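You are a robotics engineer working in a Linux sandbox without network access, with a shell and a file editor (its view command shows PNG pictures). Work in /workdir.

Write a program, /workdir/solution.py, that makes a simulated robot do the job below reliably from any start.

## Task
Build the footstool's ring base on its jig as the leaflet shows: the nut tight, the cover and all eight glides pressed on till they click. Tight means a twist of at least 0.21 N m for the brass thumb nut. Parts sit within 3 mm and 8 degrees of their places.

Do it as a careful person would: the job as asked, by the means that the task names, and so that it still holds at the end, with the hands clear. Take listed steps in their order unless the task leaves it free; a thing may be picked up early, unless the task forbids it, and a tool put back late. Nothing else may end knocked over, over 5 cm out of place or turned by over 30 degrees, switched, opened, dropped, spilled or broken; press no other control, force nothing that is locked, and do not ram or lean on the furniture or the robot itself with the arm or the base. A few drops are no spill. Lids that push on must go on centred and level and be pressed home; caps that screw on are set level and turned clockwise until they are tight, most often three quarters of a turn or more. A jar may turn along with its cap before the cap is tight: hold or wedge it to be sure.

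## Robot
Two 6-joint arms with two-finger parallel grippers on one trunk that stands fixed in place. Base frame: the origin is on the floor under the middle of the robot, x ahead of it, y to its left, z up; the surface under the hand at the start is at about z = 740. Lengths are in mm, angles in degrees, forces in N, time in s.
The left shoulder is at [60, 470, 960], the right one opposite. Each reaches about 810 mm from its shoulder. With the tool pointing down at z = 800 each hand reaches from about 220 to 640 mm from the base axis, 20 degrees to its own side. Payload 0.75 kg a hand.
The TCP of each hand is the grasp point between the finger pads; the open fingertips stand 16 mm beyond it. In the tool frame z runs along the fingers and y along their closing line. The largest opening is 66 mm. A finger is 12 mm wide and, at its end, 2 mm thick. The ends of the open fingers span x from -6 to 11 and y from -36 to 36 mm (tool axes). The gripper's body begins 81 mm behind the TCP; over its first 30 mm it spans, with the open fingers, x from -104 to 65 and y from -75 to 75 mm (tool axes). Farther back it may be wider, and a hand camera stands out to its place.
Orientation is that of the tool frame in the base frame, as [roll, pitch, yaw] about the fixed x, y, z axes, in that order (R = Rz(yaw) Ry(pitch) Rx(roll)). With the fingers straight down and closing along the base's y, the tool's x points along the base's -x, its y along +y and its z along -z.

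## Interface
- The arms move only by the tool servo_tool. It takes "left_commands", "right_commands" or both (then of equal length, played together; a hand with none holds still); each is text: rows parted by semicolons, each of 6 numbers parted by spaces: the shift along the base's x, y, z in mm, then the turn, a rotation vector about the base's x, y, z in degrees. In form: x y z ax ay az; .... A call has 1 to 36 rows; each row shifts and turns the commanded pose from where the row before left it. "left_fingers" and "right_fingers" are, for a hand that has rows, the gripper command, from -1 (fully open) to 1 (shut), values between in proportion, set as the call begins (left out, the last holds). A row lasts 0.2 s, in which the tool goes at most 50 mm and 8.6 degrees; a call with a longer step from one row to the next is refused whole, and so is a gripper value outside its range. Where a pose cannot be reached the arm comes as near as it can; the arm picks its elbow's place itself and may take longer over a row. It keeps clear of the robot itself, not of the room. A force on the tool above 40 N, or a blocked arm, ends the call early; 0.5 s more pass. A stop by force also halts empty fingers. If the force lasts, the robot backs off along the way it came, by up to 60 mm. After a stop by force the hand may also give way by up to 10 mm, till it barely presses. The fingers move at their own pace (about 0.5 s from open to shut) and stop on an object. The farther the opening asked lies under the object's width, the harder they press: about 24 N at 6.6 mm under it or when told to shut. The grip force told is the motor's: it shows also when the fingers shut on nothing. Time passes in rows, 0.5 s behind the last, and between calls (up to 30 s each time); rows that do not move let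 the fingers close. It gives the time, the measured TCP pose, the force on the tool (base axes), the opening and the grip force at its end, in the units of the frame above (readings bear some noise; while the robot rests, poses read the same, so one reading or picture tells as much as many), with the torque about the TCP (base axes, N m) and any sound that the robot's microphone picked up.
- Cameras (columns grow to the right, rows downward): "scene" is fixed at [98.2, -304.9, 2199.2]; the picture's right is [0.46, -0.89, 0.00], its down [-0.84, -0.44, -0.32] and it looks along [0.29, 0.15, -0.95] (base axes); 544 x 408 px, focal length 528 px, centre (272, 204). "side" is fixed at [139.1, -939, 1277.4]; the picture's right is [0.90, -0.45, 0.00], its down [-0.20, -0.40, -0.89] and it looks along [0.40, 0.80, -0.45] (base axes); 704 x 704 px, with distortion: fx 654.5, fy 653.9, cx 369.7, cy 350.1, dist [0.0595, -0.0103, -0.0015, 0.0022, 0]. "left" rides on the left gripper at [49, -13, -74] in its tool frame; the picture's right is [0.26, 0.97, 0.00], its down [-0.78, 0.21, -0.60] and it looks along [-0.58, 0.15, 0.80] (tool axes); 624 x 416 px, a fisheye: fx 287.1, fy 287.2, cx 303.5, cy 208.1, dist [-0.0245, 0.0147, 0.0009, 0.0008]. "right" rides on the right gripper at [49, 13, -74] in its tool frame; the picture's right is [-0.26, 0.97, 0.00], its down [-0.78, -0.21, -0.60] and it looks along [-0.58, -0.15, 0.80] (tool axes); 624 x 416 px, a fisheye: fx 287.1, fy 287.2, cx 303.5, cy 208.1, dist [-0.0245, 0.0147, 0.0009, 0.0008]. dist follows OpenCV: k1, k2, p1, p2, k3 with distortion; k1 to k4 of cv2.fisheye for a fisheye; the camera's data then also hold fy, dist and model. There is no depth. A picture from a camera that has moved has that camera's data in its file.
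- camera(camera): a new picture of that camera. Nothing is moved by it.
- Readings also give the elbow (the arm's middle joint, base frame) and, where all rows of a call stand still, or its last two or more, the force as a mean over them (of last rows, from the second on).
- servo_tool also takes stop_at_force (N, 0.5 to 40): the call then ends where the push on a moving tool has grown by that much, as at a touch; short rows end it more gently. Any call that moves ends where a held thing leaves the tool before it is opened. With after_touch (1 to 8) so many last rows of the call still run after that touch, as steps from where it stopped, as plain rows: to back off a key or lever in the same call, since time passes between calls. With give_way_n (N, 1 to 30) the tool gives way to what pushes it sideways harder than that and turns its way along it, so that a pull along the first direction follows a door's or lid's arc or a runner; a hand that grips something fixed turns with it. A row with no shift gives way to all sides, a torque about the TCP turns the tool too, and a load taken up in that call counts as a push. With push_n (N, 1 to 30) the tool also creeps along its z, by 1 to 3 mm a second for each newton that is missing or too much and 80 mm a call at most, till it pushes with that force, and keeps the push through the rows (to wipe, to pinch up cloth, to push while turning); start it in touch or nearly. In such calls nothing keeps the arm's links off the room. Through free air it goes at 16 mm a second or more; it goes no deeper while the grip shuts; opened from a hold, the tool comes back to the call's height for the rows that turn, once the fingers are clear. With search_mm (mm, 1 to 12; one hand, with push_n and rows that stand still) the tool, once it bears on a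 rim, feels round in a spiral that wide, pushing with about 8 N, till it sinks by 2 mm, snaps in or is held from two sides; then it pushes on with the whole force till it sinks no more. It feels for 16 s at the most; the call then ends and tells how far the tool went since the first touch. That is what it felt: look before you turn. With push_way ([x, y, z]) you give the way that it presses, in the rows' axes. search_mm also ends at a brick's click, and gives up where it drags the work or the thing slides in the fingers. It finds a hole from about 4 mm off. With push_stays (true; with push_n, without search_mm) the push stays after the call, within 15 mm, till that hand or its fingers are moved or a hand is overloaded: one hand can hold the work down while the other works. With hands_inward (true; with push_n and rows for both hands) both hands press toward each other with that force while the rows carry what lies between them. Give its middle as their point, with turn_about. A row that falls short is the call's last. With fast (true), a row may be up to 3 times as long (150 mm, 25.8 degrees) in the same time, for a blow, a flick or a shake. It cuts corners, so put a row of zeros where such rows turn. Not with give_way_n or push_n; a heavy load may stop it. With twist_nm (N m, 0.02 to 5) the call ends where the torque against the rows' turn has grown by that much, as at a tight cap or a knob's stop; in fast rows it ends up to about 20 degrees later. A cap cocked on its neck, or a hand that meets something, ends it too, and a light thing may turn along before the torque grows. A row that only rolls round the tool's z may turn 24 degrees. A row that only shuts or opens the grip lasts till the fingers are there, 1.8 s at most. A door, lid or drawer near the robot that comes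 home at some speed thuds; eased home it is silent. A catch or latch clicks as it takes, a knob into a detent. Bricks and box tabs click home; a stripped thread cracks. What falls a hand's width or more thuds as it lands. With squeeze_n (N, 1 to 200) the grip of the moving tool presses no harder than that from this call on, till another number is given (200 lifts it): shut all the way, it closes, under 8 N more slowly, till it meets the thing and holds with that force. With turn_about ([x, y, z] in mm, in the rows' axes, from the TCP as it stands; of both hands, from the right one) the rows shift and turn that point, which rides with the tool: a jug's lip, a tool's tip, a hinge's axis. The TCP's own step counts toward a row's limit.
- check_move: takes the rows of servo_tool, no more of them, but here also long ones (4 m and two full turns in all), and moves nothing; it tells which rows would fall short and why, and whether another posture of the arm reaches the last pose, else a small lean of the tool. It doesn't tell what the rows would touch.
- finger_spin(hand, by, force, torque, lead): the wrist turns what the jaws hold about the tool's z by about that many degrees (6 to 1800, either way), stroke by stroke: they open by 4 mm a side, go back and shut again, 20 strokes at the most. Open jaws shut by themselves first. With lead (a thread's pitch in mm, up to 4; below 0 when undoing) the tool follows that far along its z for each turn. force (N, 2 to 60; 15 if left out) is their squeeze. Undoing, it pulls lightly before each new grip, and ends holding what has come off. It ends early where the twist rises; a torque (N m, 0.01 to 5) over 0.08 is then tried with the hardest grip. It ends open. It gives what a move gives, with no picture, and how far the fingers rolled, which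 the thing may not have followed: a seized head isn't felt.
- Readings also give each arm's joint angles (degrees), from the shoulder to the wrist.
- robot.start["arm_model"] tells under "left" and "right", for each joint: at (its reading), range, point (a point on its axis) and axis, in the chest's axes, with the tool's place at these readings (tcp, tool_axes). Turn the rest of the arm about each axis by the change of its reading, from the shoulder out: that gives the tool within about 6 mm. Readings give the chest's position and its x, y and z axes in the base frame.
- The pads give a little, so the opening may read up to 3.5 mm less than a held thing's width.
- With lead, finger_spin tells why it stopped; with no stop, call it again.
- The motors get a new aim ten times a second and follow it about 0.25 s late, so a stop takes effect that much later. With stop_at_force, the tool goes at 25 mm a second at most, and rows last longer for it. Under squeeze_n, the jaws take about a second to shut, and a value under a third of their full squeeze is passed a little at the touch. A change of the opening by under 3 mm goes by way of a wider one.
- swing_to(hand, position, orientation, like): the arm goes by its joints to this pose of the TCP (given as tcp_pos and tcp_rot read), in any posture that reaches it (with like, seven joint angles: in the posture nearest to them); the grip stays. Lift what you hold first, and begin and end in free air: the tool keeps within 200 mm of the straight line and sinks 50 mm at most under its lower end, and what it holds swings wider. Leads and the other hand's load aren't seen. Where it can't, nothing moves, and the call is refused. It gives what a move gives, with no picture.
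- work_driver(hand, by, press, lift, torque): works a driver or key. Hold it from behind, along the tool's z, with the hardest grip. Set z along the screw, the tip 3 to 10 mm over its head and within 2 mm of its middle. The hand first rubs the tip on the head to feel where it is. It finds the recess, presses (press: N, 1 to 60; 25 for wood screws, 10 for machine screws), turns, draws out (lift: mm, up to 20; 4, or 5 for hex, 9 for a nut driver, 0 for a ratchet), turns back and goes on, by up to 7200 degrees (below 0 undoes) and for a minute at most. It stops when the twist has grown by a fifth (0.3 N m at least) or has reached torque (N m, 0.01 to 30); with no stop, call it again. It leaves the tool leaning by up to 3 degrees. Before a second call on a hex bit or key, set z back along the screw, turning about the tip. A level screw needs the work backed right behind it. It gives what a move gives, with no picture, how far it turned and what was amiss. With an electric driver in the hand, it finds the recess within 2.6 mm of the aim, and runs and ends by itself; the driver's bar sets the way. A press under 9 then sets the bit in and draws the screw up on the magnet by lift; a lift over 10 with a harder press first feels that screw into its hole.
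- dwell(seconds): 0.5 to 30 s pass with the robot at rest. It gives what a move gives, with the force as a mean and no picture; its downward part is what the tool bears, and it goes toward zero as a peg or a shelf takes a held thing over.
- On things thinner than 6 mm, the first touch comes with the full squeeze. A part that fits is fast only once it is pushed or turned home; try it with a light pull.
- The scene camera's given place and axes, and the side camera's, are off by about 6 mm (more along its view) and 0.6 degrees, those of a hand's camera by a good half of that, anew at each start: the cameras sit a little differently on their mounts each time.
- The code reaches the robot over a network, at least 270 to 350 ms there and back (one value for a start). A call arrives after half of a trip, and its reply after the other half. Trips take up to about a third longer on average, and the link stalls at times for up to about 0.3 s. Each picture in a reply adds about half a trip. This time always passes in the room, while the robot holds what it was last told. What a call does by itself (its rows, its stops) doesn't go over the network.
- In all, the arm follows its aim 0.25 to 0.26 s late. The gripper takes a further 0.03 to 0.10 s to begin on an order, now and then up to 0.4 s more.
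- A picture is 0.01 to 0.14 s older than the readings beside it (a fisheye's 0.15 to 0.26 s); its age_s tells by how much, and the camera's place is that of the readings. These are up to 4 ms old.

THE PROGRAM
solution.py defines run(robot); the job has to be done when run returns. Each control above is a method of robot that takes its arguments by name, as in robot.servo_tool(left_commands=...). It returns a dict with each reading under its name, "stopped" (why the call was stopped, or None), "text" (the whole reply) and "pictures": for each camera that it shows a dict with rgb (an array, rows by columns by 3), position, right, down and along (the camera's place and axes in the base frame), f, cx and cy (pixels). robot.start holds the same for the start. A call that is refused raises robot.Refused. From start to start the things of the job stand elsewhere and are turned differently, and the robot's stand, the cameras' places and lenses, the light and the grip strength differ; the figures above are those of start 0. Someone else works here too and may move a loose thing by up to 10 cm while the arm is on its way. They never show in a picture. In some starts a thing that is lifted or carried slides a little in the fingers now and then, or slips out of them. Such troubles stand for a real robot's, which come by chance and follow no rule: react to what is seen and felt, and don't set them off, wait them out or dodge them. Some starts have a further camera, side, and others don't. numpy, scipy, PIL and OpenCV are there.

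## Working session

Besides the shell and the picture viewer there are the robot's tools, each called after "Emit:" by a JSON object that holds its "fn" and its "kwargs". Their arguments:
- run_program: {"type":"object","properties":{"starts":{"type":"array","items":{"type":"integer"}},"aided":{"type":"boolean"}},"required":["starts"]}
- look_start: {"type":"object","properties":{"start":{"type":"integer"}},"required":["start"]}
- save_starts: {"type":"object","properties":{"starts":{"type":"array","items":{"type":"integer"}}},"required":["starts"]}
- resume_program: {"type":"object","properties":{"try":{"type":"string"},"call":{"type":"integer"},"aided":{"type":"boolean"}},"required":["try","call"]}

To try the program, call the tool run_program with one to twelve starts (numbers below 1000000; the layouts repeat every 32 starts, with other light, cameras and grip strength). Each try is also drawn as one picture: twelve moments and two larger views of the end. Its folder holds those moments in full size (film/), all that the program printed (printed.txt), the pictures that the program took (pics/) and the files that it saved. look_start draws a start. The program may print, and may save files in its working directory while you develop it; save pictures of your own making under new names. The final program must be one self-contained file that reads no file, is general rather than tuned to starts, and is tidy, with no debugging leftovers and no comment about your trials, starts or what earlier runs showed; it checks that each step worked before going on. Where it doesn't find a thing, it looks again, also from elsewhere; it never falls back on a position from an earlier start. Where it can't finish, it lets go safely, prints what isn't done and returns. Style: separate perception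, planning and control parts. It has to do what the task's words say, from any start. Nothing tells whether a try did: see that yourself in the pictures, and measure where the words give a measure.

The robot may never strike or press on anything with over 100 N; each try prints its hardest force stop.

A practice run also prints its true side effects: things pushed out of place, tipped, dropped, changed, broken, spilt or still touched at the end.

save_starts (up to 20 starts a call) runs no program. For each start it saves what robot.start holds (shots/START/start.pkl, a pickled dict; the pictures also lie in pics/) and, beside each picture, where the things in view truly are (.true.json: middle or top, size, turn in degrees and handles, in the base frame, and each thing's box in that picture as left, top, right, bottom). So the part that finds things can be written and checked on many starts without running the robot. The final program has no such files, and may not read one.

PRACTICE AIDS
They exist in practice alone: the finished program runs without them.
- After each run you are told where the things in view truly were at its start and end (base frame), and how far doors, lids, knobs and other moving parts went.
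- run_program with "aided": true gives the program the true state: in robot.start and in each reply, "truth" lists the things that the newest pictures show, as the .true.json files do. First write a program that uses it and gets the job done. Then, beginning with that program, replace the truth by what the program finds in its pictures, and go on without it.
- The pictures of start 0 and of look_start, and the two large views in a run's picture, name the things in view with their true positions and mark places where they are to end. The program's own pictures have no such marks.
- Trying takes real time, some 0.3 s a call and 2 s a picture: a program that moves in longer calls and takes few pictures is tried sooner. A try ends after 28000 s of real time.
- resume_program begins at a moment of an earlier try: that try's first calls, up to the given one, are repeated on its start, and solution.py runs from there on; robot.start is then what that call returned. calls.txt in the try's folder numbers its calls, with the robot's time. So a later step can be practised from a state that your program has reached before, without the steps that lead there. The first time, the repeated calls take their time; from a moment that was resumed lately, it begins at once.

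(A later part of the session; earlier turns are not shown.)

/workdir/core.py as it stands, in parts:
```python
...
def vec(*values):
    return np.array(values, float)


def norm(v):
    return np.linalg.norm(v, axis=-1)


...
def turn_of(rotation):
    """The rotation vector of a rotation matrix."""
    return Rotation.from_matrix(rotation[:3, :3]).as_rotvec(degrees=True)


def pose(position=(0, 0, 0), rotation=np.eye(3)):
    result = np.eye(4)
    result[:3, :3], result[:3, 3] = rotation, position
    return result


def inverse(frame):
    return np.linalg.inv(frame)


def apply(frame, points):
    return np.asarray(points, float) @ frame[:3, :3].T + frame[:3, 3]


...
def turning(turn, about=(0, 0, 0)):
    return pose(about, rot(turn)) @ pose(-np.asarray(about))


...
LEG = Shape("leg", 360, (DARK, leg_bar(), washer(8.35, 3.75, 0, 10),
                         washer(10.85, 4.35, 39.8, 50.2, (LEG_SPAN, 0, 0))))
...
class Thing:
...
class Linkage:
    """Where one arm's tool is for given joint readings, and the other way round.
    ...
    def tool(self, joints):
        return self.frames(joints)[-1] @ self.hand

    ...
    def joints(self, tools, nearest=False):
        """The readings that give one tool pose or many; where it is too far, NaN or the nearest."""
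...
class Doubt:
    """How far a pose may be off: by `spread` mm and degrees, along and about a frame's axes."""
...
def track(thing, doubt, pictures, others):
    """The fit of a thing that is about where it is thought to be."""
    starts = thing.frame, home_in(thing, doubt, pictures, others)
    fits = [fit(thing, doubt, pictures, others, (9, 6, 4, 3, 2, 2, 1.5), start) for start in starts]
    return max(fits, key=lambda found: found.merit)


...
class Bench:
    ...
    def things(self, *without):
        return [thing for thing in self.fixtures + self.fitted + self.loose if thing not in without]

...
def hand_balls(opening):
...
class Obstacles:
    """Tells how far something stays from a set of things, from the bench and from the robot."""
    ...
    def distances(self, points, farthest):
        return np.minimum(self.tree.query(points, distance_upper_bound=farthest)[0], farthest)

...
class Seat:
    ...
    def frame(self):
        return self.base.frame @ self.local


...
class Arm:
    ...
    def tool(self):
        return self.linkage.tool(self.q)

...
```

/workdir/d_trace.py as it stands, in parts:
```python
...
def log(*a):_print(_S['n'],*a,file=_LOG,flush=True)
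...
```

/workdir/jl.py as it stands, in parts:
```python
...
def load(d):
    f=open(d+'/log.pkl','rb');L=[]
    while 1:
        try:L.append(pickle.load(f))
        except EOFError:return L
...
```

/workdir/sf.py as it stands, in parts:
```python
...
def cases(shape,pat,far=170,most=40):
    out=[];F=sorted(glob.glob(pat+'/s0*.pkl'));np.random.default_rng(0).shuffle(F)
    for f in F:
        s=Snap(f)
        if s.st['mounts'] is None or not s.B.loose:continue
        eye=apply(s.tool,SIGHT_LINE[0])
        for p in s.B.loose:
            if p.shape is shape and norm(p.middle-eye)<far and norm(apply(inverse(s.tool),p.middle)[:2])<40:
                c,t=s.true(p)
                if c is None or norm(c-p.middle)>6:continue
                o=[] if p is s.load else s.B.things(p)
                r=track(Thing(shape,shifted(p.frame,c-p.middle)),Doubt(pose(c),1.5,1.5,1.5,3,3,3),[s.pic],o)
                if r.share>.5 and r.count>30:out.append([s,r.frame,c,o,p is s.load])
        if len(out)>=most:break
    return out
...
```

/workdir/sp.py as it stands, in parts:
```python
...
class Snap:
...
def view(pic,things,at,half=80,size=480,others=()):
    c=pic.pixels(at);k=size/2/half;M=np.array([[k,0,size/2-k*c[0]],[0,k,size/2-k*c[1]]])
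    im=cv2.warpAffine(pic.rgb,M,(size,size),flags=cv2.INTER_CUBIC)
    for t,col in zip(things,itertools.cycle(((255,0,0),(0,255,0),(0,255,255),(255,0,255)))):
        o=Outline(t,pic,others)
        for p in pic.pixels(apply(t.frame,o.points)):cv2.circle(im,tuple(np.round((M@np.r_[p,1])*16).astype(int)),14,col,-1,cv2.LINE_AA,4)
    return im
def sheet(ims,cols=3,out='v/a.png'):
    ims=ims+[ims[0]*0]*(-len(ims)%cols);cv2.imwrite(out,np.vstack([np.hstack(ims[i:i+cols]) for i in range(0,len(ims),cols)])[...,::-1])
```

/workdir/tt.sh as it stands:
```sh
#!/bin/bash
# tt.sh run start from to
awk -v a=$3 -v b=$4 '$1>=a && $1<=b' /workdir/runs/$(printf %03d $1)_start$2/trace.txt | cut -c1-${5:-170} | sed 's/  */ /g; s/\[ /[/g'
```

```bash
cd /workdir && ./tt.sh 25 2 131 170 150 | grep -v "track jig"; echo; ./tt.sh 25 2 211 235 150| grep -v "track jig"
```

```text
136 gripped 16.9 24.8 [-0.1 -0.2 -0.2 0.2 0.3 0.2]
137 put left [15.2 -13.7 54.7] 0 19
139 track leg 0.37 0.33 n125 [0.3 0. 0.8 -0.7 0.2 -0.3]
139 track leg 0.25 0.25 n125 [-4.6 0.3 3.8 -2.8 6. 1.2]
139 track leg 0.36 0.33 n130 [0.5 -0. -0. -0.2 0.4 -0.2]
139 track leg 0.32 0.30 n126 [-1. 0.1 1.4 -3.3 -12.9 -0.8]
139 track leg 0.26 0.25 n125 [-2.9 -0.2 5.2 -3.4 -0.8 2.1]
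139 track leg 0.35 0.32 n124 [0.1 0. 0.9 -1.1 0.3 -0.3]
139 track leg 0.34 0.31 n126 [-2.6 0.1 0.6 -3.6 -15.4 -0.6]
139 track leg 0.26 0.25 n145 [-1.8 -0.1 0.2 3. 1.1 2.1]
139 track leg 0.34 0.33 n121 [-2.6 -0.1 0.8 -2.6 0.8 -0.4]
139 track leg 0.34 0.32 n121 [0.2 0.2 0.1 -2.1 -12.6 -1.8]
139 in hand | true [57. -60. 110.] t26 y-60.0 err [2. -0.6 0.1] tilt 6
140 at [1.1 -0.4 32. ] aim [0. 0. 31.] [1.4 -1.3 -1.5]
141 at [0.1 2.5 24.7] aim [0. 0. 26.] [0.8 -1.2 2.8]
142 at [0. 1.2 22.8] aim [0. 0. 22.] [-6.8 7.6 1.1]
143 at [5.2 -3.2 12.1] aim [0. 0. -1.] [-1.5 1.4 8.6]
144 push 2.5 [524.5 19.6 845.2] [-6.3 4.9 4.8] False
145 !! None stopped in row 2 (left hand): it sank and bears again, or is held from two sides; the commanded pose is now the measured one []
145 TROUBLE feel_for_hole the left arm was stopped: stopped in row 2 (left hand): it sank and bears again, or is held from two sides; the commanded po
145 CARRY leg [61.3 -64. 72.9] 6 False
145 put left [15.3 -14.4 54.9] 0 19
147 track leg 0.30 0.28 n108 [-0.9 -0.1 0.9 1.6 9.9 2.3]
147 track leg 0.23 0.25 n125 [1.7 0.6 3.6 1.5 1.6 5.4]
147 track leg 0.32 0.30 n112 [-2.9 -0.3 2.2 -10.1 22.4 2.4]
147 track leg 0.30 0.30 n104 [0.1 -0.2 0.4 1.4 1. 0.2]
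147 track leg 0.20 0.23 n124 [-3.5 -0. 6.8 2.1 5.5 7.1]
147 track leg 0.20 0.21 n110 [-1.8 -0. 2.1 -1.3 14.2 2.6]
147 track leg 0.32 0.31 n103 [-0.9 0.1 0.5 -0.1 0.3 0.1]
147 track leg 0.23 0.23 n127 [-0.1 -0.3 3.4 2.5 -8. 8.3]
147 track leg 0.32 0.34 n103 [1.4 -0. 1. 1.2 14.8 1.9]
147 track leg 0.28 0.27 n102 [0.9 0.2 -0.3 -1.1 0.2 0.2]
147 in hand | true [57. -61. 105.] t39 y-65.0 err [1.3 1.6 0.4] tilt 6
148 at [0.1 0.2 29.7] aim [0. 0. 31.] [-0.2 -0.6 -5.2]
149 at [0.6 0.2 26.2] aim [0. 0. 26.] [1. -0.3 1.1]
150 at [0. 0.4 22.1] aim [0. 0. 22.] [1.3 0.5 1.8]
151 at [0.5 0.2 -1.2] aim [0. 0. -1.] [-1.2 0.7 2.8]
151 inserted [0.5 0.2 -1.2 0.3 -0. 0. ] 36 [41. 46. 70. 18. 32. 166.]
155 track leg 0.18 0.21 n144 [-0.7 1.3 -1. 1.6 -0.3 -3.2]
155 sits False [5.4 -0.7 1.6] | true [57. -70. 67.] t16 y-56.0 err [3.7 11.5 12.2] tilt 2
155 TROUBLE fit the leg doesn't sit right
155 CARRY leg [60.7 -58.5 79.2] 2 False
161 identify leg 3 0.81 0.78 n188 [56.7 -69.9 67.8] 16
161 inspected | true [57. -70. 67.] t16 y-56.0 err [-0.3 0.1 0.8] tilt 16
163 track leg 0.88 0.83 n108 [1.9 -1.7 0.1 -0.1 -0.1 -0.1]
163 confirmed | true [57. -70. 67.] t16 y-56.0 err [1.6 -1.6 0.9] tilt 16
163 grip left leg 38 27.4 [42. 47. 75. 19. 22. -26.]
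169 gripped 16.5 25.3 [0.3 -0.5 -0.3 -0.1 0.3 0.3]
170 put left [15.5 -14.5 55. ] 0 19

211 gripped 31.3 24.6 [0.3 -0.2 -0.4 -0.1 0. -0.3]
212 put right [0.2 1.2 79.2] 0 5
214 track thumb nut 0.78 0.75 n69 [0.2 -0. 0.5 -0.2 -0.3 -0.5]
214 in hand | true [0. 1. 109.] t1 y137.0 err [0. 0.1 -0.4] tilt 1
215 at [0.1 0.6 16. ] aim [0. 0. 17.] [6.9 10.6 -3.2]
216 at [-0.6 -0.8 9.9] aim [0. 0. 12.] [-2.9 -5.7 1.3]
217 at [-0.8 -0.3 6.4] aim [0. 0. 8.] [-8.7 -13. 0.2]
218 at [0.4 2.5 4. ] aim [0. 0. -1.] [-1.1 -0.4 3.4]
219 push 2.5 [458.1 71.6 841. ] [-6.5 -10.9 3.4] False
220 !! None stopped in row 2 (right hand): it sank and bears again, or is held from two sides; the commanded pose is now the measured one []
220 TROUBLE feel_for_hole the right arm was stopped: stopped in row 2 (right hand): it sank and bears again, or is held from two sides; the commanded 
220 CARRY thumb nut [-1.1 -1.5 86.3] 2 False
220 put right [-0. 0.7 79.4] 0 5
222 track thumb nut 0.82 0.78 n66 [-0.2 0. -1.4 -0.3 0.9 0.3]
222 in hand | true [-1. -1. 100.] t1 y138.0 err [-0.6 -0. -0. ] tilt 0
223 at [0.2 -0.3 15.7] aim [0. 0. 17.] [-10.4 -15. 0.1]
224 at [-0.6 -0.1 9.5] aim [0. 0. 12.] [3. 4.2 1.6]
225 at [0.4 -0. 9.6] aim [0. 0. 8.] [-8.6 -10.5 0.8]
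226 at [2.4 1.4 4.4] aim [0. 0. -1.] [6. 8.2 7.9]
227 push 2.5 [460.3 71.5 840.5] [-1.5 0.6 7.7] False
228 !! None stopped in row 2 (right hand): it sank and bears again, or is held from two sides; the commanded pose is now the measured one []
228 TROUBLE feel_for_hole the right arm was stopped: stopped in row 2 (right hand): it sank and bears again, or is held from two sides; the commanded 
228 lay down
231 at [91.2 -475.2 -77.4] aim [92.2 -474.7 -76. ] [-11.8 -2.4 2.9]
233 CARRY thumb nut [78.8 -480.6 7.1] 7 False
```

```bash
cd /workdir && ./tt.sh 25 5 119 175 150 | grep -v "track jig"
```

```text
120 track leg 0.86 0.83 n135 [0.6 0.1 0.6 0. -0.4 0.1]
120 sits True [0.7 1. 0.4] | true [-60. -60. 80.] t0 y-135.0 err [0.7 -0.1 1.1] tilt 0
120 STEP 6 a leg onto its pins
120 CARRY leg [-106.7 178.2 12.4] 159 True
123 track leg 0.73 0.73 n149 [0.3 -0.5 1. -0.9 -0.2 0.2]
123 confirmed | true [-106. 178. 12.] t159 y-179.0 err [-0.4 -0.3 1.4] tilt 159
123 grip left leg 14 22.4 [34. 23. 125. 0. 19. -142.]
129 gripped 15.7 22.2 [2.1 -2.7 5.5 -0.5 -0.5 -0.1]
130 !! None stopped in row 3 (left hand): the held thing left the tool; the commanded pose is now the measured one []
130 TROUBLE move the leg slipped out of the fingers
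130 CARRY leg [-100.5 178.5 29.3] 159 False
136 identify leg 3 0.82 0.81 n240 [-100.8 180.2 13.4] 159
136 inspected | true [-100. 180. 12.] t159 y178.0 err [-0.8 0.2 1.4] tilt 159
138 track leg 0.76 0.72 n160 [0.7 -0.5 -0.3 -0.9 0. 0. ]
138 confirmed | true [-100. 180. 12.] t159 y178.0 err [-0.2 -0.3 1.1] tilt 159
138 grip left leg 34 27.4 [40. 24. 133. -116. 18. -24.]
144 !! None stopped in row 1 (left hand): the force on the tool passed its limit at 40 N (the readings are from after the stop); the commanded pose
144 TROUBLE grip the left arm was stopped: stopped in row 1 (left hand): the force on the tool passed its limit at 40 N (the readings are from after t
144 CARRY leg [-100.2 179.7 13.1] 159 False
150 identify leg 3 0.79 0.77 n246 [-98. 179.8 13.5] 159
150 inspected | true [-97. 179. 12.] t159 y178.0 err [-1. 0.8 1.5] tilt 159
152 track leg 0.66 0.65 n113 [0.3 -0.3 0.3 0.9 -1.2 0.2]
152 confirmed | true [-97. 179. 12.] t159 y178.0 err [-0.7 0.6 1.8] tilt 160
152 grip left leg 13 22.4 [40. 20. 132. -9. 16. -128.]
158 TROUBLE grip the fingers missed the leg
158 CARRY leg [-97.7 179.6 13.8] 160 False
164 identify leg 3 0.78 0.75 n247 [-97.8 179.8 13.4] 159
164 inspected | true [-97. 179. 12.] t159 y178.0 err [-0.8 0.8 1.4] tilt 159
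166 track leg 0.71 0.68 n155 [-0.1 -0.4 -0.2 0.1 -0.8 0.2]
166 confirmed | true [-97. 179. 12.] t159 y178.0 err [-0.9 0.4 1.2] tilt 160
166 grip left leg 34 27.4 [40. 25. 133. -115. 19. -25.]
172 gripped 16.2 22.2 [1.5 0.3 2.8 -0.5 -0.5 0.2]
173 hand over left [34. 45. 51. 65. 92. -7.]
175 track leg 0.74 0.71 n104 [0.3 0.4 4.8 2.6 -1.1 1.7]
175 in hand | true [-46. -78. 265.] t100 y12.0 err [0.2 -0.5 1.2] tilt 101
```

```bash
cd /workdir && cat > /tmp/v.py <<'E'
from sp import *
ims=[]
for st,n in((2,130),(2,139),(2,147),(5,123),(5,138),(5,152)):
    s=Snap(25,st,n);p=s.load or min(s.B.loose,key=lambda t:norm(t.middle-s.tool[:3,3]))
    ims.append(view(s.pic,[p,s.B.jig],p.middle,170,500))
sheet(ims)
E
ls runs/025_start2/s01[23]*; PYTHONPATH=. python3 /tmp/v.py;  ./tt.sh 25 2 120 136 150
```

```text
runs/025_start2/s0122.pkl
runs/025_start2/s0124.pkl
runs/025_start2/s0126.pkl
runs/025_start2/s0128.pkl
runs/025_start2/s0130.pkl
runs/025_start2/s0139.pkl
122 track jig 0.65 0.64 n581 [-0.5 -0.1 0. 0. -0.1 0. ]
122 track leg 0.75 0.70 n122 [0.8 -0.8 0.3 0.2 0.4 -0.1]
122 sits True [1.4 0.8 0.4] | true [60. 59. 80.] t0 y45.0 err [0.9 0.4 0.2] tilt 0
122 STEP 6 a leg onto its pins
122 CARRY leg [-5.8 268.8 22.6] 155 False
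128 identify leg 3 0.59 0.58 n251 [-9.9 281.3 17.9] 22
128 inspected | true [-9. 281. 18.] t19 y-177.0 err [-0.9 0.3 -0.1] tilt 22
130 track leg 0.59 0.57 n145 [0.8 -0.9 0.2 -2.7 1.4 0.3]
130 confirmed | true [-9. 281. 18.] t19 y-177.0 err [-0.2 -0.6 0.1] tilt 21
130 grip left leg 28 27.4 [3. 38. 97. 31. 62. -8.]
136 gripped 16.9 24.8 [-0.1 -0.2 -0.2 0.2 0.3 0.2]Traceback (most recent call last):
  File "/tmp/v.py", line 1, in <module>
    from sp import *
  File "/workdir/sp.py", line 1, in <module>
    from core import *
  File "/workdir/core.py", line 9, in <module>
    import cv2
ModuleNotFoundError: No module named 'cv2'
```

View /workdir/v/a.png

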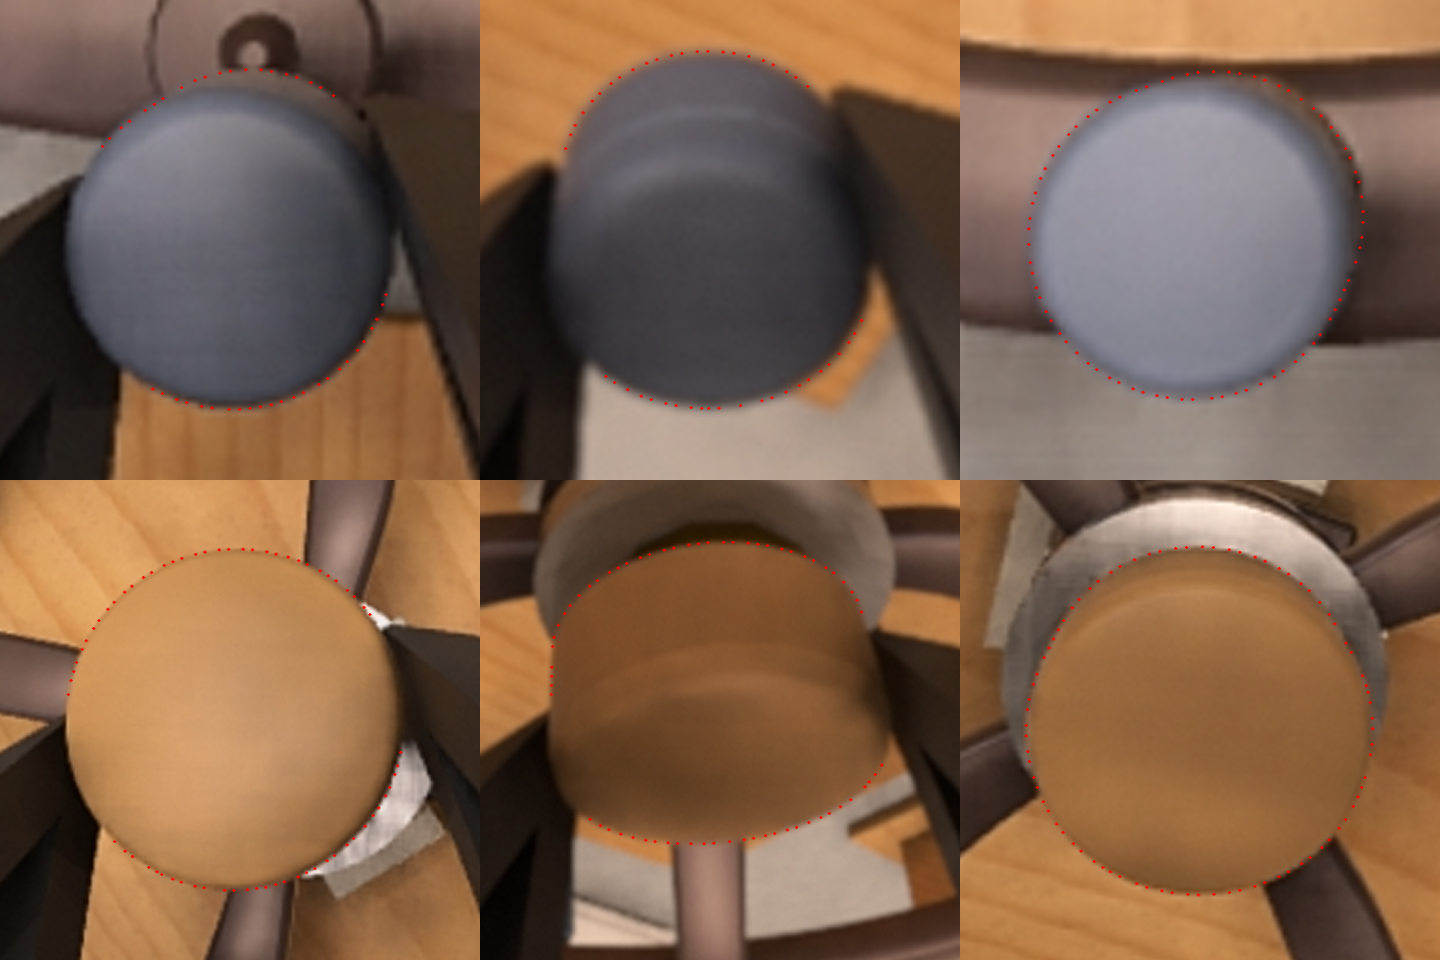

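```bash
cd /workdir && python3 - < /tmp/v.py
```

```text
(no output)
```

View /workdir/v/a.png

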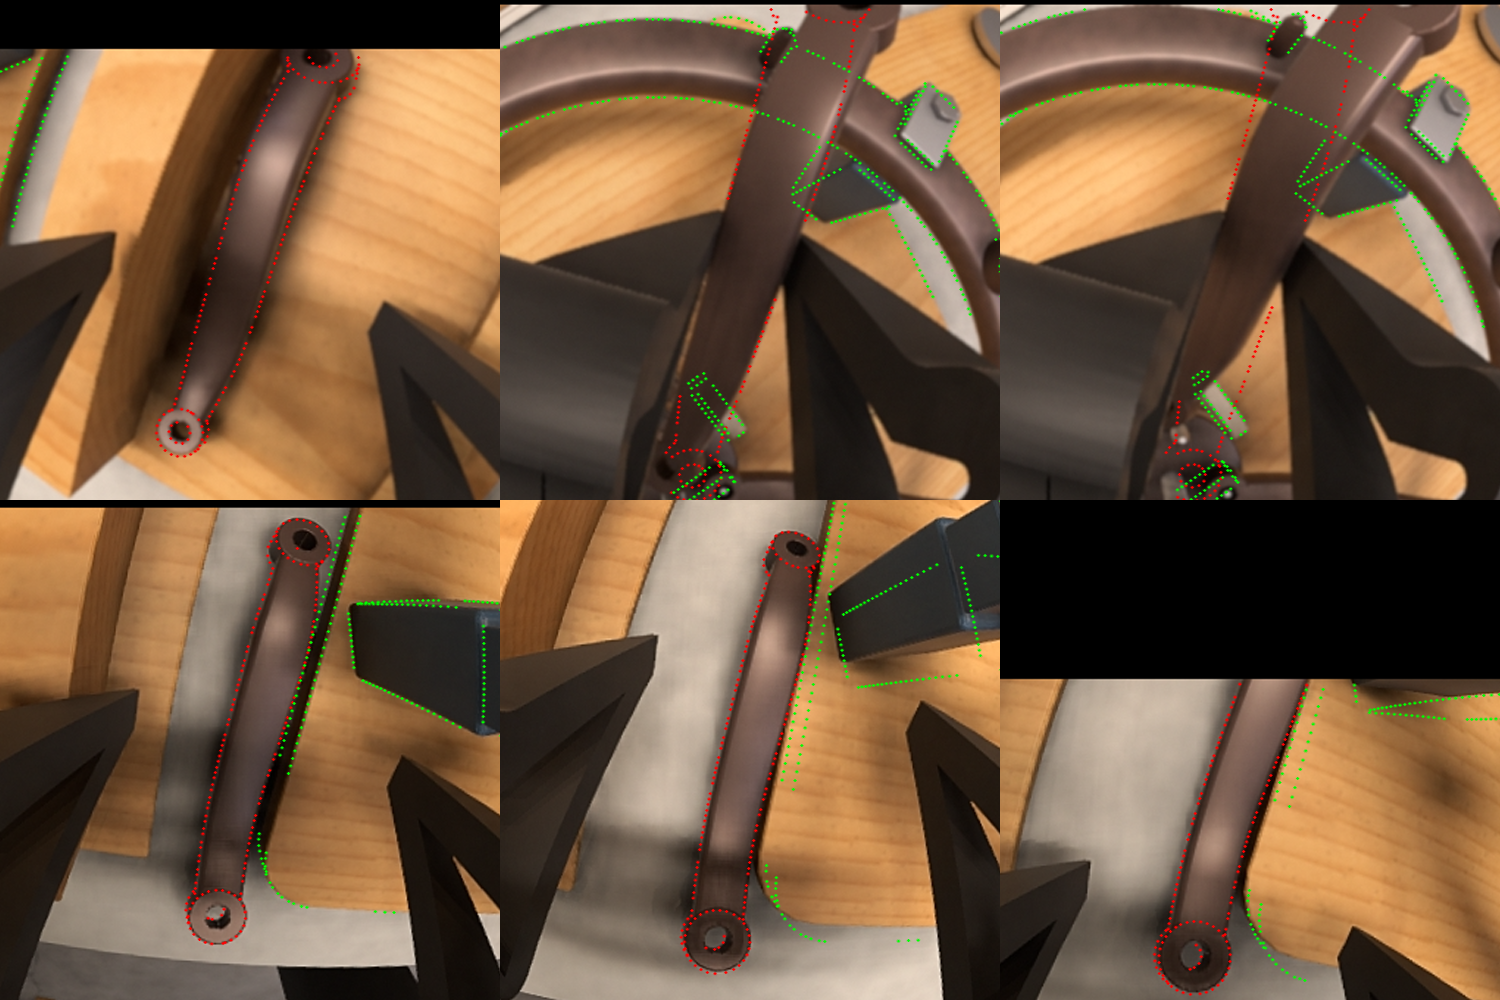

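```bash
cd /workdir && ./tt.sh 25 1 37 112 140 | grep -v "track jig" | cut -c1-140 | head -60; echo ...; ./tt.sh 25 1 200 212 160;  ./tt.sh 25 1 455 476 160; ./tt.sh 25 1 690 720 160
```

```text
40 bearings [564.6 71.6 740. ] 5 [('hub', -115, -477, 34, 0, 0), ('gli', 102, -440, 7, 4, 1), ('gli', -180, -208, 7, 3, 1), ('gli', 12, -49
40 STEP 1 bringing the jig within reach
40 CARRY glide [-202. 40.9 7. ] 10 True
43 track glide 0.78 0.78 n77 [1. 0.3 0.1 0.1 1. 0.3]
43 confirmed | true [-202. 41. 7.] t0 y-80.0 err [1.1 0.2 0.1] tilt 10
43 grip left glide 30 32 [61. 49. 78. -26. 70. -58.]
49 gripped 21.1 23.2 [-0.8 -2. 0.4 0. -0.1 -0.4]
50 put left [-72. 480. 0.] 0 0
53 track glide 0.92 0.92 n49 [1.9 0. -0.2 -1.3 -1.9 -0.7]
53 in hand | true [-71. 480. 24.] t9 y142.0 err [-0.1 -1.6 -0. ] tilt 2
58 SLIDE 152 [-57.4 30.5 0. ]
60 grip left ring 10 38 [45. 39. 76. -9. 69. -69.]
66 gripped 23.3 23.4 [-0. -0.4 -1.3 -0.2 0.1 -0. ]
81 jig at [-54.7 34. 0.1 -0.1 0. 0.8]
81 STEP 2 the hub into its nest
81 CARRY hub [-115.1 -478. 34.4] 0 False
88 identify hub 3 0.66 0.65 n300 [-115.1 -477.1 34.7] 1
88 inspected | true [-115. -478. 34.] t0 y10.0 err [-0.1 0.9 0.7] tilt 1
90 track hub 0.81 0.74 n184 [2.4 -0.1 -0.8 -0.1 -1.2 0.1]
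90 confirmed | true [-115. -478. 34.] t0 y10.0 err [2.3 0.9 -0.1] tilt 0
90 grip right hub 45 66 [27. 26. 132. -97. 38. 149.]
96 gripped 55.1 23.0 [1.1 -0.3 -0.1 -0.2 0.1 -0.1]
97 put right [-54.9 33.8 14.8] 0 11
99 track hub 0.67 0.67 n231 [0.4 -0.1 -0.6 -0. 0.1 0.1]
99 in hand | true [-55. 29. 71.] t1 y90.0 err [0.2 2.3 1.5] tilt 0
100 at [-0.4 0.1 22.7] aim [0. 0. 23.] [-10.8 -13.3 0.6]
101 at [0.2 -1.1 17.5] aim [0. 0. 18.] [-1.3 -2.7 1.4]
102 at [-0. 1.5 15. ] aim [0. 0. 14.] [-9.1 -10. 0.3]
103 at [0.1 -0.9 13. ] aim [0. 0. 15.] [12.6 14.7 -7.7]
104 at [1.8 2.3 9.9] aim [0. 0. -1.] [-11.8 -15.5 7. ]
105 push 2.5 [506.7 104.6 811.8] [-4.5 -6.2 5.8] False
106 !! None stopped in row 2 (right hand): it sank and bears again, or is held from two sides; the commanded pose is now the measured one
106 TROUBLE feel_for_hole the right arm was stopped: stopped in row 2 (right hand): it sank and bears again, or is held from two sides; the 
106 CARRY hub [-55.7 35.7 50.8] 1 False
106 put right [-55.6 35.9 16. ] 0 11
108 track hub 0.75 0.71 n230 [0.1 0. -0.6 -0.3 -5.1 -0.1]
108 in hand | true [-57. 30. 65.] t5 y91.0 err [-0.5 2.8 1.7] tilt 4
108 TROUBLE put the hub has turned in the fingers
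108 lay down
110 at [-17.8 -509.8 -6.9] aim [-17.6 -511.1 -7.2] [-0.4 -0.1 1.1]
112 CARRY hub [-73.6 -478.9 42.5] 15 False
...
205 gripped 16.5 22.7 [2.2 1.2 -0.1 0.1 -0.3 0.3]
206 put left [-41.1 18.6 55.5] 0 19
208 track leg 0.68 0.63 n129 [-0.1 -0.1 -0.5 -7.2 1. -0.1]
208 in hand | true [4. -27. 110.] t8 y-50.0 err [-0.2 -0.3 1.2] tilt 8
208 track jig 0.69 0.66 n419 [-0.2 -0.4 0.8 -0.3 0.1 -0. ]
209 !! None None [('left hand out of reach, approached as far as the arm can', 'row 2 (row 2: joint 6 at its end (1 is at the shoulder); short by 15.0 mm and
209 TROUBLE move the left arm was stopped: left hand out of reach, approached as far as the arm can
209 CARRY leg [4.7 -26. 110.9] 3 False
209 put left [-41.1 18.1 55.5] 0 19
212 track leg 0.73 0.66 n129 [0.4 0.1 0.1 -0.8 -0.7 -0.1]
212 in hand | true [3. -27. 117.] t5 y-42.0 err [0.9 -0.4 1.9] tilt 5
212 track jig 0.67 0.64 n429 [0.7 0.8 1.3 0.1 -0.1 -0.2]
455 track glide 0.77 0.77 n46 [-0.6 -0. -0.5 -0.9 1.3 -0.8]
455 in hand | true [26. -101. 139.] t2 y-66.0 err [1. 2.3 0.8] tilt 2
455 track jig 0.78 0.75 n454 [0. 0.6 1.6 0.2 -0.1 -0.1]
456 at [-0.7 0.9 21.9] aim [0. 0. 20.] [-13. -8.7 1.6]
457 at [-0.9 0.3 13. ] aim [0. 0. 15.] [-3.8 -2.6 3. ]
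458 at [0. -0.1 9.7] aim [0. 0. 11.] [2.3 2.3 1.5]
459 at [-0.4 -1. -0.6] aim [0. 0. -1.] [1.6 1.4 1.7]
459 inserted [-0.4 -1. -0.6 0. -0.2 -0.3] 44 [36. 58. 44. 23. 39. 150.]
460 push 4 [602.8 -11.9 861. ] [7.3 5.1 7.5] False
461 !! snap None []
461 push 7 [602.9 -11.9 861. ] [4.3 3. 10. ] True
462 !! None None [('right hand out of reach, approached as far as the arm can', 'row 1 (row 1: the arm is stretched; short by 0.0 mm and 3.0 degrees)')]
462 TROUBLE withdraw the right arm was stopped: right hand out of reach, approached as far as the arm can
462 CARRY glide [-92.5 -282.8 17.3] 4 True
465 track glide 0.89 0.89 n82 [3.2 1. 0. -1.4 -1.6 0.3]
465 confirmed | true [-90. -282. 16.] t0 y-103.0 err [0.7 0.2 1.3] tilt 2
465 grip right glide 43 32 [44. 36. 113. -91. 30. -48.]
474 TROUBLE grip the fingers missed the glide
474 CARRY glide [-72.5 480.4 7.6] 0 False
695 gripped 24.2 23.4 [-0.1 0.1 -0.9 -0.1 -0.2 -0.2]
698 !! None stopped in row 2 (left hand): the force on the tool passed its limit at 40 N (the readings are from after the stop); the commanded pose is now th
701 TROUBLE slide_jig the left arm was stopped: stopped in row 2 (left hand): the force on the tool passed its limit at 40 N (the readings are from after the st
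701 SLIDE 146.81348152573744 [0. 0. 0.]
703 track jig 0.75 0.72 n336 [-0.5 1.1 -0.8 -0.2 -0.2 0. ]
703 grip left ring 10 38 [46. 28. 94. -10. 60. -68.]
709 gripped 24.1 22.8 [0.2 0.7 -0.1 -0. -0.1 -0.2]
712 !! None stopped in row 2 (left hand): the force on the tool passed its limit at 40 N (the readings are from after the stop); the commanded pose is now th
715 TROUBLE slide_jig the left arm was stopped: stopped in row 2 (left hand): the force on the tool passed its limit at 40 N (the readings are from after the st
715 SLIDE 146.77705107774153 [0. 0. 0.]
717 track jig 0.76 0.74 n329 [-0.8 1.3 -0.9 -0.2 -0.2 0.1]
717 grip left ring 10 38 [46. 28. 94. -10. 60. -68.]
```

```bash
cd /workdir && cat > /tmp/v.py <<'E'
from sp import *
for d in sorted(glob.glob('runs/02[35]_*')):
    F=sorted(glob.glob(d+'/s0*.pkl'));S=[Snap(f) for f in F]
    for a,b in zip(S,S[1:]):
        if b.load and b.load.shape is LEG and not a.load and a.side==b.side and a.B.loose:
            p=a.B.loose[b.B.loose.index(b.load)] if len(a.B.loose)==len(b.B.loose) else None
            if p is None:continue
            f=track(p,Doubt(pose(p.middle),2,2,1,2,2,2),[a.pic],a.B.things(p))
            made=inverse(f.frame)@a.tool;lean=turn_of(made[:3,:3]@b.grasp[:3,:3].T)
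            pads=b.tool@pose((3,0,13));best=None
            for k in(0,.5,1):
                g=Thing(LEG,turning(-k*b.load.frame[:3,:3]@lean,pads[:3,3])@b.load.frame)
                r=track(g,Doubt(pads,3,.6,3,8,8,8),[b.pic],())
                if best is None or r.merit>best.merit:best=r
            left=turn_of((inverse(best.frame)@b.tool)[:3,:3]@b.grasp[:3,:3].T)
            print(b.file[5:],round(b.w,1),lean.round(),left.round(),round(best.share,2))
E
python3 - < /tmp/v.py
```

```text
023_start27/s0078.pkl 16.4 [ 1. -0. -0.] [-1. -0. -1.] 0.79
023_start27/s0097.pkl 16.3 [ 1. -1.  1.] [-1.  2. -0.] 0.92
023_start27/s0119.pkl 16.4 [-1. -2.  0.] [ 0.  2. -0.] 0.81
023_start27/s0141.pkl 16.1 [-1. -2. -0.] [-1.  1. -0.] 0.96
023_start3/s0072.pkl 16.3 [ 0. -0.  0.] [-1.  0. -0.] 0.83
023_start3/s0091.pkl 16.5 [-0. -0. -0.] [-0.  1. -0.] 0.85
023_start3/s0112.pkl 16.3 [ 1. -0.  1.] [ 0.  1. -0.] 0.82
023_start3/s0137.pkl 16.8 [ 7. -0.  3.] [5. 1. 3.] 0.76
023_start9/s0072.pkl 16.2 [1. 0. 1.] [-0.  0.  0.] 0.79
023_start9/s0092.pkl 16.1 [1. 0. 0.] [-1. -0. -0.] 0.85
023_start9/s0111.pkl 16.3 [-1. -1. -0.] [1. 1. 0.] 0.83
023_start9/s0132.pkl 16.4 [ 1. -0.  0.] [1. 1. 1.] 0.74
025_start1/s0149.pkl 16.5 [ 1. -0.  0.] [-1. -0. -0.] 0.83
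025_start1/s0168.pkl 16.5 [ 1. -1.  0.] [-0.  0.  0.] 0.81
025_start1/s0187.pkl 16.7 [-0.  0. -1.] [-0. -0.  1.] 0.71
025_start1/s0208.pkl 16.5 [ 8. -0.  5.] [6. 1. 4.] 0.68
025_start2/s0074.pkl 16.2 [ 0. -2. -0.] [-1.  1. -0.] 0.92
025_start2/s0094.pkl 16.5 [1. 0. 1.] [-1.  1. -1.] 0.79
025_start2/s0113.pkl 16.5 [-0. -2.  1.] [-1.  1. -0.] 0.78
025_start2/s0139.pkl 16.9 [14.  2. 10.] [21.  1. 13.] 0.69
025_start2/s0172.pkl 16.5 [-0.  0.  0.] [0. 3. 1.] 0.78
025_start27/s0072.pkl 16.2 [ 0. -0. -0.] [-1. -0. -1.] 0.84
025_start27/s0092.pkl 16.3 [ 1. -1. -0.] [0. 2. 1.] 0.93
025_start27/s0111.pkl 16.3 [ 0. -2.  1.] [1. 1. 0.] 0.81
025_start27/s0134.pkl 16.1 [-1. -1. -0.] [-1.  0. -0.] 0.95
025_start3/s0073.pkl 16.2 [ 1. -0.  1.] [-1.  0. -0.] 0.8
025_start3/s0092.pkl 16.2 [-0. -0.  0.] [ 1.  1. -0.] 0.83
025_start3/s0112.pkl 16.5 [ 1. -1.  1.] [1. 1. 0.] 0.81
025_start3/s0137.pkl 16.7 [ 6. -0.  3.] [4. 0. 3.] 0.75
025_start5/s0072.pkl 16.4 [-0. -1. -0.] [-2.  1. -1.] 0.89
025_start5/s0091.pkl 16.3 [-1. -0.  0.] [ 0. -1.  0.] 0.79
025_start5/s0112.pkl 16.4 [2. 1. 1.] [-0. -0. -0.] 0.82
025_start5/s0175.pkl 16.3 [6. 1. 3.] [ 4. -0.  2.] 0.83
025_start5/s0188.pkl 16.8 [-1.  1. -0.] [ 2. -0.  0.] 0.84
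025_start5/s0201.pkl 16.4 [-0. -0.  0.] [-0. -0.  1.] 0.82
025_start8/s0072.pkl 15.9 [ 0. -0.  0.] [-1.  0.  0.] 0.8
025_start8/s0092.pkl 16.4 [1. 0. 1.] [-0. -0.  0.] 0.84
025_start8/s0112.pkl 16.6 [ 1. -1.  0.] [ 0. -0.  0.] 0.92
025_start8/s0133.pkl 16.2 [-6.  1. -1.] [-6. -2. -1.] 0.84
025_start8/s0146.pkl 10.6 [0. 1. 1.] [-6.  8. -0.] 0.63
025_start8/s0161.pkl 16.3 [ 1.  0. -1.] [-0. -1.  0.] 0.87
025_start9/s0071.pkl 16.0 [ 1. -0.  1.] [-1.  1. -1.] 0.83
025_start9/s0090.pkl 16.0 [ 1. -0.  0.] [-0.  0.  0.] 0.82
025_start9/s0109.pkl 16.1 [-1. -1.  0.] [1. 1. 0.] 0.83
025_start9/s0128.pkl 16.1 [1. 1. 1.] [-1.  1.  1.] 0.78
```

```bash
cd /workdir && cat > /tmp/v.py <<'E'
import pickle,numpy as np
def L(f):
    f=open(f,'rb')
    while 1:
        try:yield pickle.load(f)
        except EOFError:return
for n,k,r,a in L('runs/025_start1/log.pkl'):
    if 66<=n<=77 or 695<=n<=699 or 709<=n<=713 or 723<=n<=728 or 737<=n<=745: print(n,r['left_tcp_pos'],(a['left'][0][:3,3]-r['left_tcp_pos']).round(),r['left_contact_force'],r['left_ft_torque'],r['left_width'],bool(r['stopped']))
    if n in(209,462,463):print(n,{x:y for x,y in r.items() if 'reach' in x or 'stop' in x},r['right_tcp_pos'])
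    if 465<n<475:print(n,r['right_tcp_pos'],r['right_contact_force'],r['right_width'])
E
python3 - < /tmp/v.py; grep -n "reach" runs/025_start1/calls.txt | head -3;  ./tt.sh 25 1 500 552 130 | grep -v "track jig"
```

```text
66 [432.8, 138.3, 834.6] [3. 0. 7.] [-3.0, 2.7, 1.7] [-0.18, -0.14, -0.12] 23.3 False
67 [432.4, 138.8, 834.4] [ 3. -0.  8.] [16.8, -16.8, -0.2] [0.28, 0.33, -0.13] 23.6 False
68 [428.4, 142.1, 834.8] [-2.  1.  7.] [19.2, -16.0, 0.1] [-0.14, -0.24, -0.25] 23.6 False
69 [421.0, 147.8, 834.7] [-3. -0.  8.] [19.2, -13.9, 0.0] [-0.17, -0.37, -0.37] 23.8 False
70 [411.9, 154.0, 835.0] [-4. -3.  7.] [18.2, -12.7, -0.2] [-0.14, -0.25, -0.48] 23.8 False
71 [404.0, 158.0, 834.8] [-6. -4.  7.] [18.5, -12.1, 1.0] [-0.07, -0.33, -0.47] 23.8 False
72 [395.1, 162.1, 834.7] [-8. -7.  7.] [19.0, -12.0, -0.9] [0.08, -0.07, -0.32] 23.8 False
73 [385.9, 166.2, 835.1] [ -9. -10.   7.] [18.6, -11.1, -0.1] [0.29, -0.09, -0.27] 23.8 False
74 [376.6, 169.8, 835.1] [-10. -11.   7.] [18.5, -12.2, 0.1] [0.22, 0.03, -0.27] 23.7 False
75 [376.4, 169.8, 835.0] [-20.  -8.   7.] [3.1, -3.2, 0.4] [0.13, 0.42, 0.04] 23.7 False
76 [376.6, 169.8, 835.0] [ 4. -4. 11.] [2.0, -2.9, -0.5] [-0.02, 0.08, 0.04] 38.3 False
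77 [373.9, 166.9, 868.1] [  6.  -1. -22.] [-0.3, 0.1, -5.0] [-0.06, -0.08, 0.09] 38.3 False
209 {'stopped': None, 'left hand out of reach, approached as far as the arm can': 'row 2 (row 2: joint 6 at its end (1 is at the shoulder); short by 15.0 mm and 5.0 degrees)'} [366.2, -471.3, 994.1]
462 {'stopped': None, 'right hand out of reach, approached as far as the arm can': 'row 1 (row 1: the arm is stretched; short by 0.0 mm and 3.0 degrees)'} [604.6, -13.0, 857.8]
463 {'stopped': None} [463.1, -186.2, 893.8]
466 [439.7, -224.2, 763.6] [-1.3, -1.1, 12.4] 32.5
467 [451.1, -215.5, 772.0] [-3.0, -3.9, 0.6] 32.1
468 [455.5, -218.2, 763.5] [-4.6, -2.7, 3.0] 32.1
469 [458.5, -216.5, 770.7] [3.8, 3.2, -5.1] 32.1
470 [461.0, -215.2, 767.7] [-4.7, -3.4, 5.1] 32.1
471 [466.0, -215.8, 762.9] [-3.7, -3.1, 4.7] 32.0
472 [467.2, -217.4, 762.6] [-2.8, -3.8, 3.3] 0.0
473 [466.3, -216.1, 762.8] [-0.8, -0.2, -0.1] 31.8
474 [442.8, -215.4, 786.7] [4.0, 2.6, -6.5] 32.0
695 [385.0, 175.2, 834.7] [ 3. -0.  6.] [-1.2, 0.1, 1.7] [-0.15, -0.03, -0.12] 24.2 False
696 [385.4, 174.8, 834.3] [2. 0. 6.] [-14.1, 10.8, 9.3] [-0.16, -0.27, -0.11] 24.3 False
697 [385.6, 174.6, 834.1] [11. -5.  6.] [-23.4, 19.7, 15.8] [-0.09, -0.16, -0.14] 24.3 False
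698 [385.2, 174.2, 831.8] [20. -9.  9.] [2.7, -5.1, 2.6] [0.12, 0.09, 0.04] 24.3 True
699 [385.2, 174.3, 831.9] [ 4. -4. 11.] [3.2, -4.2, 2.0] [0.11, 0.12, 0.04] 24.3 False
709 [385.0, 175.0, 835.3] [ 3. -1.  5.] [-2.4, 2.0, 3.5] [-0.18, -0.15, -0.16] 24.1 False
710 [385.4, 174.6, 834.9] [ 2. -1.  5.] [-14.2, 11.0, 10.3] [-0.06, -0.37, -0.09] 24.0 False
711 [385.9, 174.5, 834.6] [10. -5.  5.] [-24.3, 18.8, 16.6] [0.05, -0.12, 0.0] 24.4 False
712 [385.4, 174.0, 832.0] [ 20. -10.   9.] [-2.0, 1.0, -2.1] [-0.01, -0.25, 0.06] 24.5 True
713 [385.4, 173.9, 832.1] [ 4. -4. 11.] [-1.9, 1.9, -3.1] [-0.11, -0.32, 0.07] 24.5 False
723 [384.6, 173.2, 835.1] [3. 1. 5.] [-1.0, -0.6, 4.5] [0.13, -0.04, 0.02] 24.1 False
724 [385.0, 173.0, 834.8] [3. 1. 5.] [-13.4, 10.9, 9.4] [-0.17, -0.36, 0.02] 24.1 False
725 [385.2, 172.7, 834.5] [11. -4.  6.] [-21.4, 17.1, 7.8] [-0.53, -0.66, 0.02] 24.1 False
726 [386.4, 170.7, 832.1] [18. -7.  8.] [-21.2, 16.6, 11.3] [0.4, 0.35, 0.26] 24.0 False
727 [387.6, 169.4, 831.2] [ 26. -10.  10.] [-3.4, 2.1, 0.3] [-0.02, -0.09, -0.03] 23.9 True
728 [387.6, 169.4, 831.2] [ 4. -4. 11.] [1.6, -1.4, 1.5] [0.09, 0.09, 0.05] 23.9 False
737 [386.7, 169.0, 834.9] [ 3. -1. 12.] [-0.5, -0.4, 3.1] [0.02, 0.07, 0.08] 38.4 False
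738 [387.1, 169.1, 834.7] [3. 0. 6.] [2.5, -4.1, 6.9] [0.22, 0.3, 0.19] 23.9 False
739 [387.5, 168.9, 834.3] [2. 0. 6.] [-13.8, 10.9, 8.1] [-0.19, -0.33, 0.13] 23.7 False
740 [387.9, 168.6, 833.9] [11. -4.  7.] [-24.5, 19.9, 16.2] [-0.07, -0.28, 0.27] 24.1 False
741 [388.3, 167.7, 832.1] [19. -8.  9.] [-29.2, 20.9, 19.3] [0.6, 0.33, 0.43] 24.0 False
742 [387.9, 167.8, 832.2] [ 28. -13.  10.] [-9.7, 7.0, 2.9] [0.11, 0.2, 0.11] 24.0 False
743 [388.1, 167.8, 832.2] [ 37. -18.  14.] [-16.2, 11.5, 7.1] [0.36, 0.34, 0.32] 24.0 False
744 [392.5, 164.4, 832.0] [ 41. -18.  17.] [-23.1, 16.0, 2.3] [0.31, 0.28, 0.32] 24.0 False
745 [398.7, 159.6, 832.1] [ 44. -18.  21.] [-21.5, 16.0, -4.8] [0.21, 0.34, 0.47] 24.1 False
500 track glide 0.75 0.75 n79 [-0.2 0.2 0. -1.1 0.7 -0. ]
500 sits True [0.3 0. 1.2] | true [-161. 129. 113.] t0 y96.0 err [-0.7 -0.1 -0.5] tilt 1
500 STEP 14 a glide pressed on
500 CARRY glide [13. -493.1 6.4] 6 True
503 track glide 0.91 0.91 n80 [1.4 2.1 -0. 1.8 2.1 -0.1]
503 confirmed | true [13. -494. 7.] t0 y-66.0 err [1.3 3. 0.1] tilt 3
503 grip right glide 37 32 [-9. 55. 68. 40. 70. 59.]
509 gripped 20.3 23.2 [-1.7 0.9 -0.8 0.1 0.3 -0.2]
510 put right [43.7 -76.2 106.1] 0 8
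512 track glide 0.85 0.85 n46 [-0.6 -0. -0.4 0. 2.5 0.3]
512 in hand | true [30. -92. 137.] t3 y-110.0 err [0.8 1. 1.1] tilt 3
512 TROUBLE put the glide has turned in the fingers
512 CARRY glide [30.8 -91. 138.1] 3 False
512 put right [-192. -112. 14.7] 0 0
514 track glide 0.91 0.91 n44 [-0.1 0.1 -0.3 0.4 1.3 0.2]
514 in hand | true [-193. -114. 35.] t1 y-70.0 err [0.3 1.2 1.2] tilt 1
519 CARRY glide [102.3 -440.9 7.1] 4 True
521 track glide 0.92 0.92 n82 [1.9 2.2 0.2 2.3 2. -0.2]
521 confirmed | true [103. -441. 7.] t0 y-53.0 err [1.2 2.4 0.3] tilt 2
521 grip right glide 47 32 [-1. 53. 79. 75. 34. 75.]
527 gripped 21.0 23.4 [0.6 -0.2 -0.2 -0.1 0.1 -0.1]
528 put right [44.3 -74. 106.6] 0 8
530 track glide 0.86 0.86 n49 [0. 0.1 -0. -0.5 -0.2 -0.4]
530 in hand | true [24. -97. 137.] t2 y-48.0 err [1. 0.9 1.4] tilt 1
531 at [0.3 0.1 20. ] aim [0. 0. 20.] [-11.5 -9.3 -1. ]
532 at [-0.5 1.5 15.2] aim [0. 0. 15.] [1. 0.8 3.7]
533 at [1.4 2.1 14.5] aim [0. 0. 11.] [6.9 3.9 5.4]
534 at [-0.2 0.1 15. ] aim [0. 0. 12.] [3.2 3.8 0.1]
535 at [2. 1.8 14.7] aim [0. 0. -1.] [-7.9 -6.4 12. ]
536 push 2.5 [602.5 -10.4 876.2] [-3.2 -2.6 5.8] False
537 felt [3.4 4.1 -0.2 -0.7 0.4 -1.1] {'stopped': None, 'time': 1263.8, "right joints allow a turn about the tool's z of": 
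538 at [9.2 11. 12.1] aim [5.3 5.9 -1. ] [0.1 -2.1 15.1]
539 push 2.5 [610.5 -0.2 872.7] [-1.1 -2.8 14.3] False
540 at [8.4 12.4 12. ] aim [9.9 12. 16. ] [-2.7 -4. -0.5]
540 TROUBLE insert the glide didn't go into its seat
540 CARRY glide [53. -61.9 125.9] 2 False
540 put right [44.2 -74.3 106.5] 0 8
542 track glide 0.72 0.72 n47 [0.1 -0.1 -1.7 0.9 -6.8 1.1]
542 in hand | true [13. -93. 116.] t24 y-49.0 err [0.4 1.3 0.9] tilt 8
543 at [-10.2 2.2 6.5] aim [0. 0. 20.] [-23.2 -17.7 4.9]
544 at [-9. 7.8 11.8] aim [0. 0. 15.] [-10.8 -6.8 -3.3]
545 at [-8.1 10. 13.5] aim [0. 0. 11.] [-23.4 -13.4 7.3]
546 at [-7.9 10.3 13.6] aim [0. 0. 12.] [-18.7 -9.2 7.8]
547 at [-7.9 10.3 13.7] aim [0. 0. 12.] [-23.9 -9.7 6.9]
548 at [-7.8 10.2 13.5] aim [0. 0. 12.] [-7.3 2.9 5.3]
549 at [-5.4 10.8 13.3] aim [0. 0. -1.] [-27.4 -10.5 14.9]
550 push 2.5 [596. -0.4 872.5] [-17.8 -5.7 11.4] False
551 !! None stopped in row 2 (right hand): it sank and bears again, or is held from two sides; the commanded pose is now the me
551 TROUBLE feel_for_hole the right arm was stopped: stopped in row 2 (right hand): it sank and bears again, or is held from two s
551 lay down
```

```bash
cd /workdir && cat >> sp.py <<'E'
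def LOG(run,start):
    f=open(f'runs/{run:03d}_start{start}/log.pkl','rb');out={}
    while 1:
        try:n,k,r,a=pickle.load(f);out[n]=(k,r,a)
        except EOFError:return out
def Q(r,side):return Linkage(side).joints(pose(r[side+'_tcp_pos'],Rotation.from_euler('xyz',r[side+'_tcp_rot'],degrees=True).as_matrix()),True)
E
cat > /tmp/v.py <<'E'
from sp import *
L=LOG(25,1);s=Snap(25,1,530)
q=Q(L[535][1],'right');print(q,L[535][1]['right_ft_torque'],L[534][1]['right_ft_torque'],L[531][1]['right_ft_torque']);T=s.K.tool(q);O=Obstacles(s.B.things(s.load));b=hand_balls(32)
d=O.distances(apply(T,b[:,:3]),100)-b[:,3];print(np.c_[b,d][np.argsort(d)[:3]])
print([(t['name'],vec(*t['centre'])) for t in s.truth if t['name']=='ring glide'])
ims=[view(x.pic,[x.load,x.B.jig],x.load.middle,170,500) for x in (Snap(25,1,455),s,Snap(25,1,542))]
sheet(ims)
for n in(461,462,463,464,466):
    if n in L:r=L[n][1];print(n,r['right_tcp_pos'],L[n][2]['right'][0][:3,3],L[n][0].keys())
E
python3 - < /tmp/v.py
```

```text
[ 37.23  55.04  48.71  18.69  32.52 157.05] [-0.01, -0.01, -0.01] [0.13, -0.18, 0.02] [0.06, -0.14, 0.01]
[[ -0.85  17.12  15.8    1.06   7.31]
 [ -0.85 -17.12  15.8    1.06   7.62]
 [  1.23  17.12  15.8    1.06   8.36]]
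[('ring glide', array([588., -23., 877.])), ('ring glide', array([360., 100., 853.])), ('ring glide', array([505., -45., 853.])), ('ring glide', array([403.,  -2., 853.])), ('ring glide', array([403., 203., 853.])), ('ring glide', array([608.,  -2., 853.])), ('ring glide', array([373., -38., 762.])), ('ring glide', array([ 492., -206.,  756.]))]
461 [605.3, -13.7, 858.0] [604.2  -14.13 860.24] dict_keys(['right_commands'])
462 [604.6, -13.0, 857.8] [602.8  -15.39 850.61] dict_keys(['right_commands', 'right_fingers'])
463 [463.1, -186.2, 893.8] [609.12  -9.67 885.37] dict_keys(['right_commands', 'right_fingers'])
464 [437.1, -221.2, 764.2] [ 470.56 -176.25  944.88] dict_keys(['right_commands', 'right_fingers'])
466 [439.7, -224.2, 763.6] [ 441.21 -219.77  775.27] dict_keys(['right_commands', 'right_fingers'])
```

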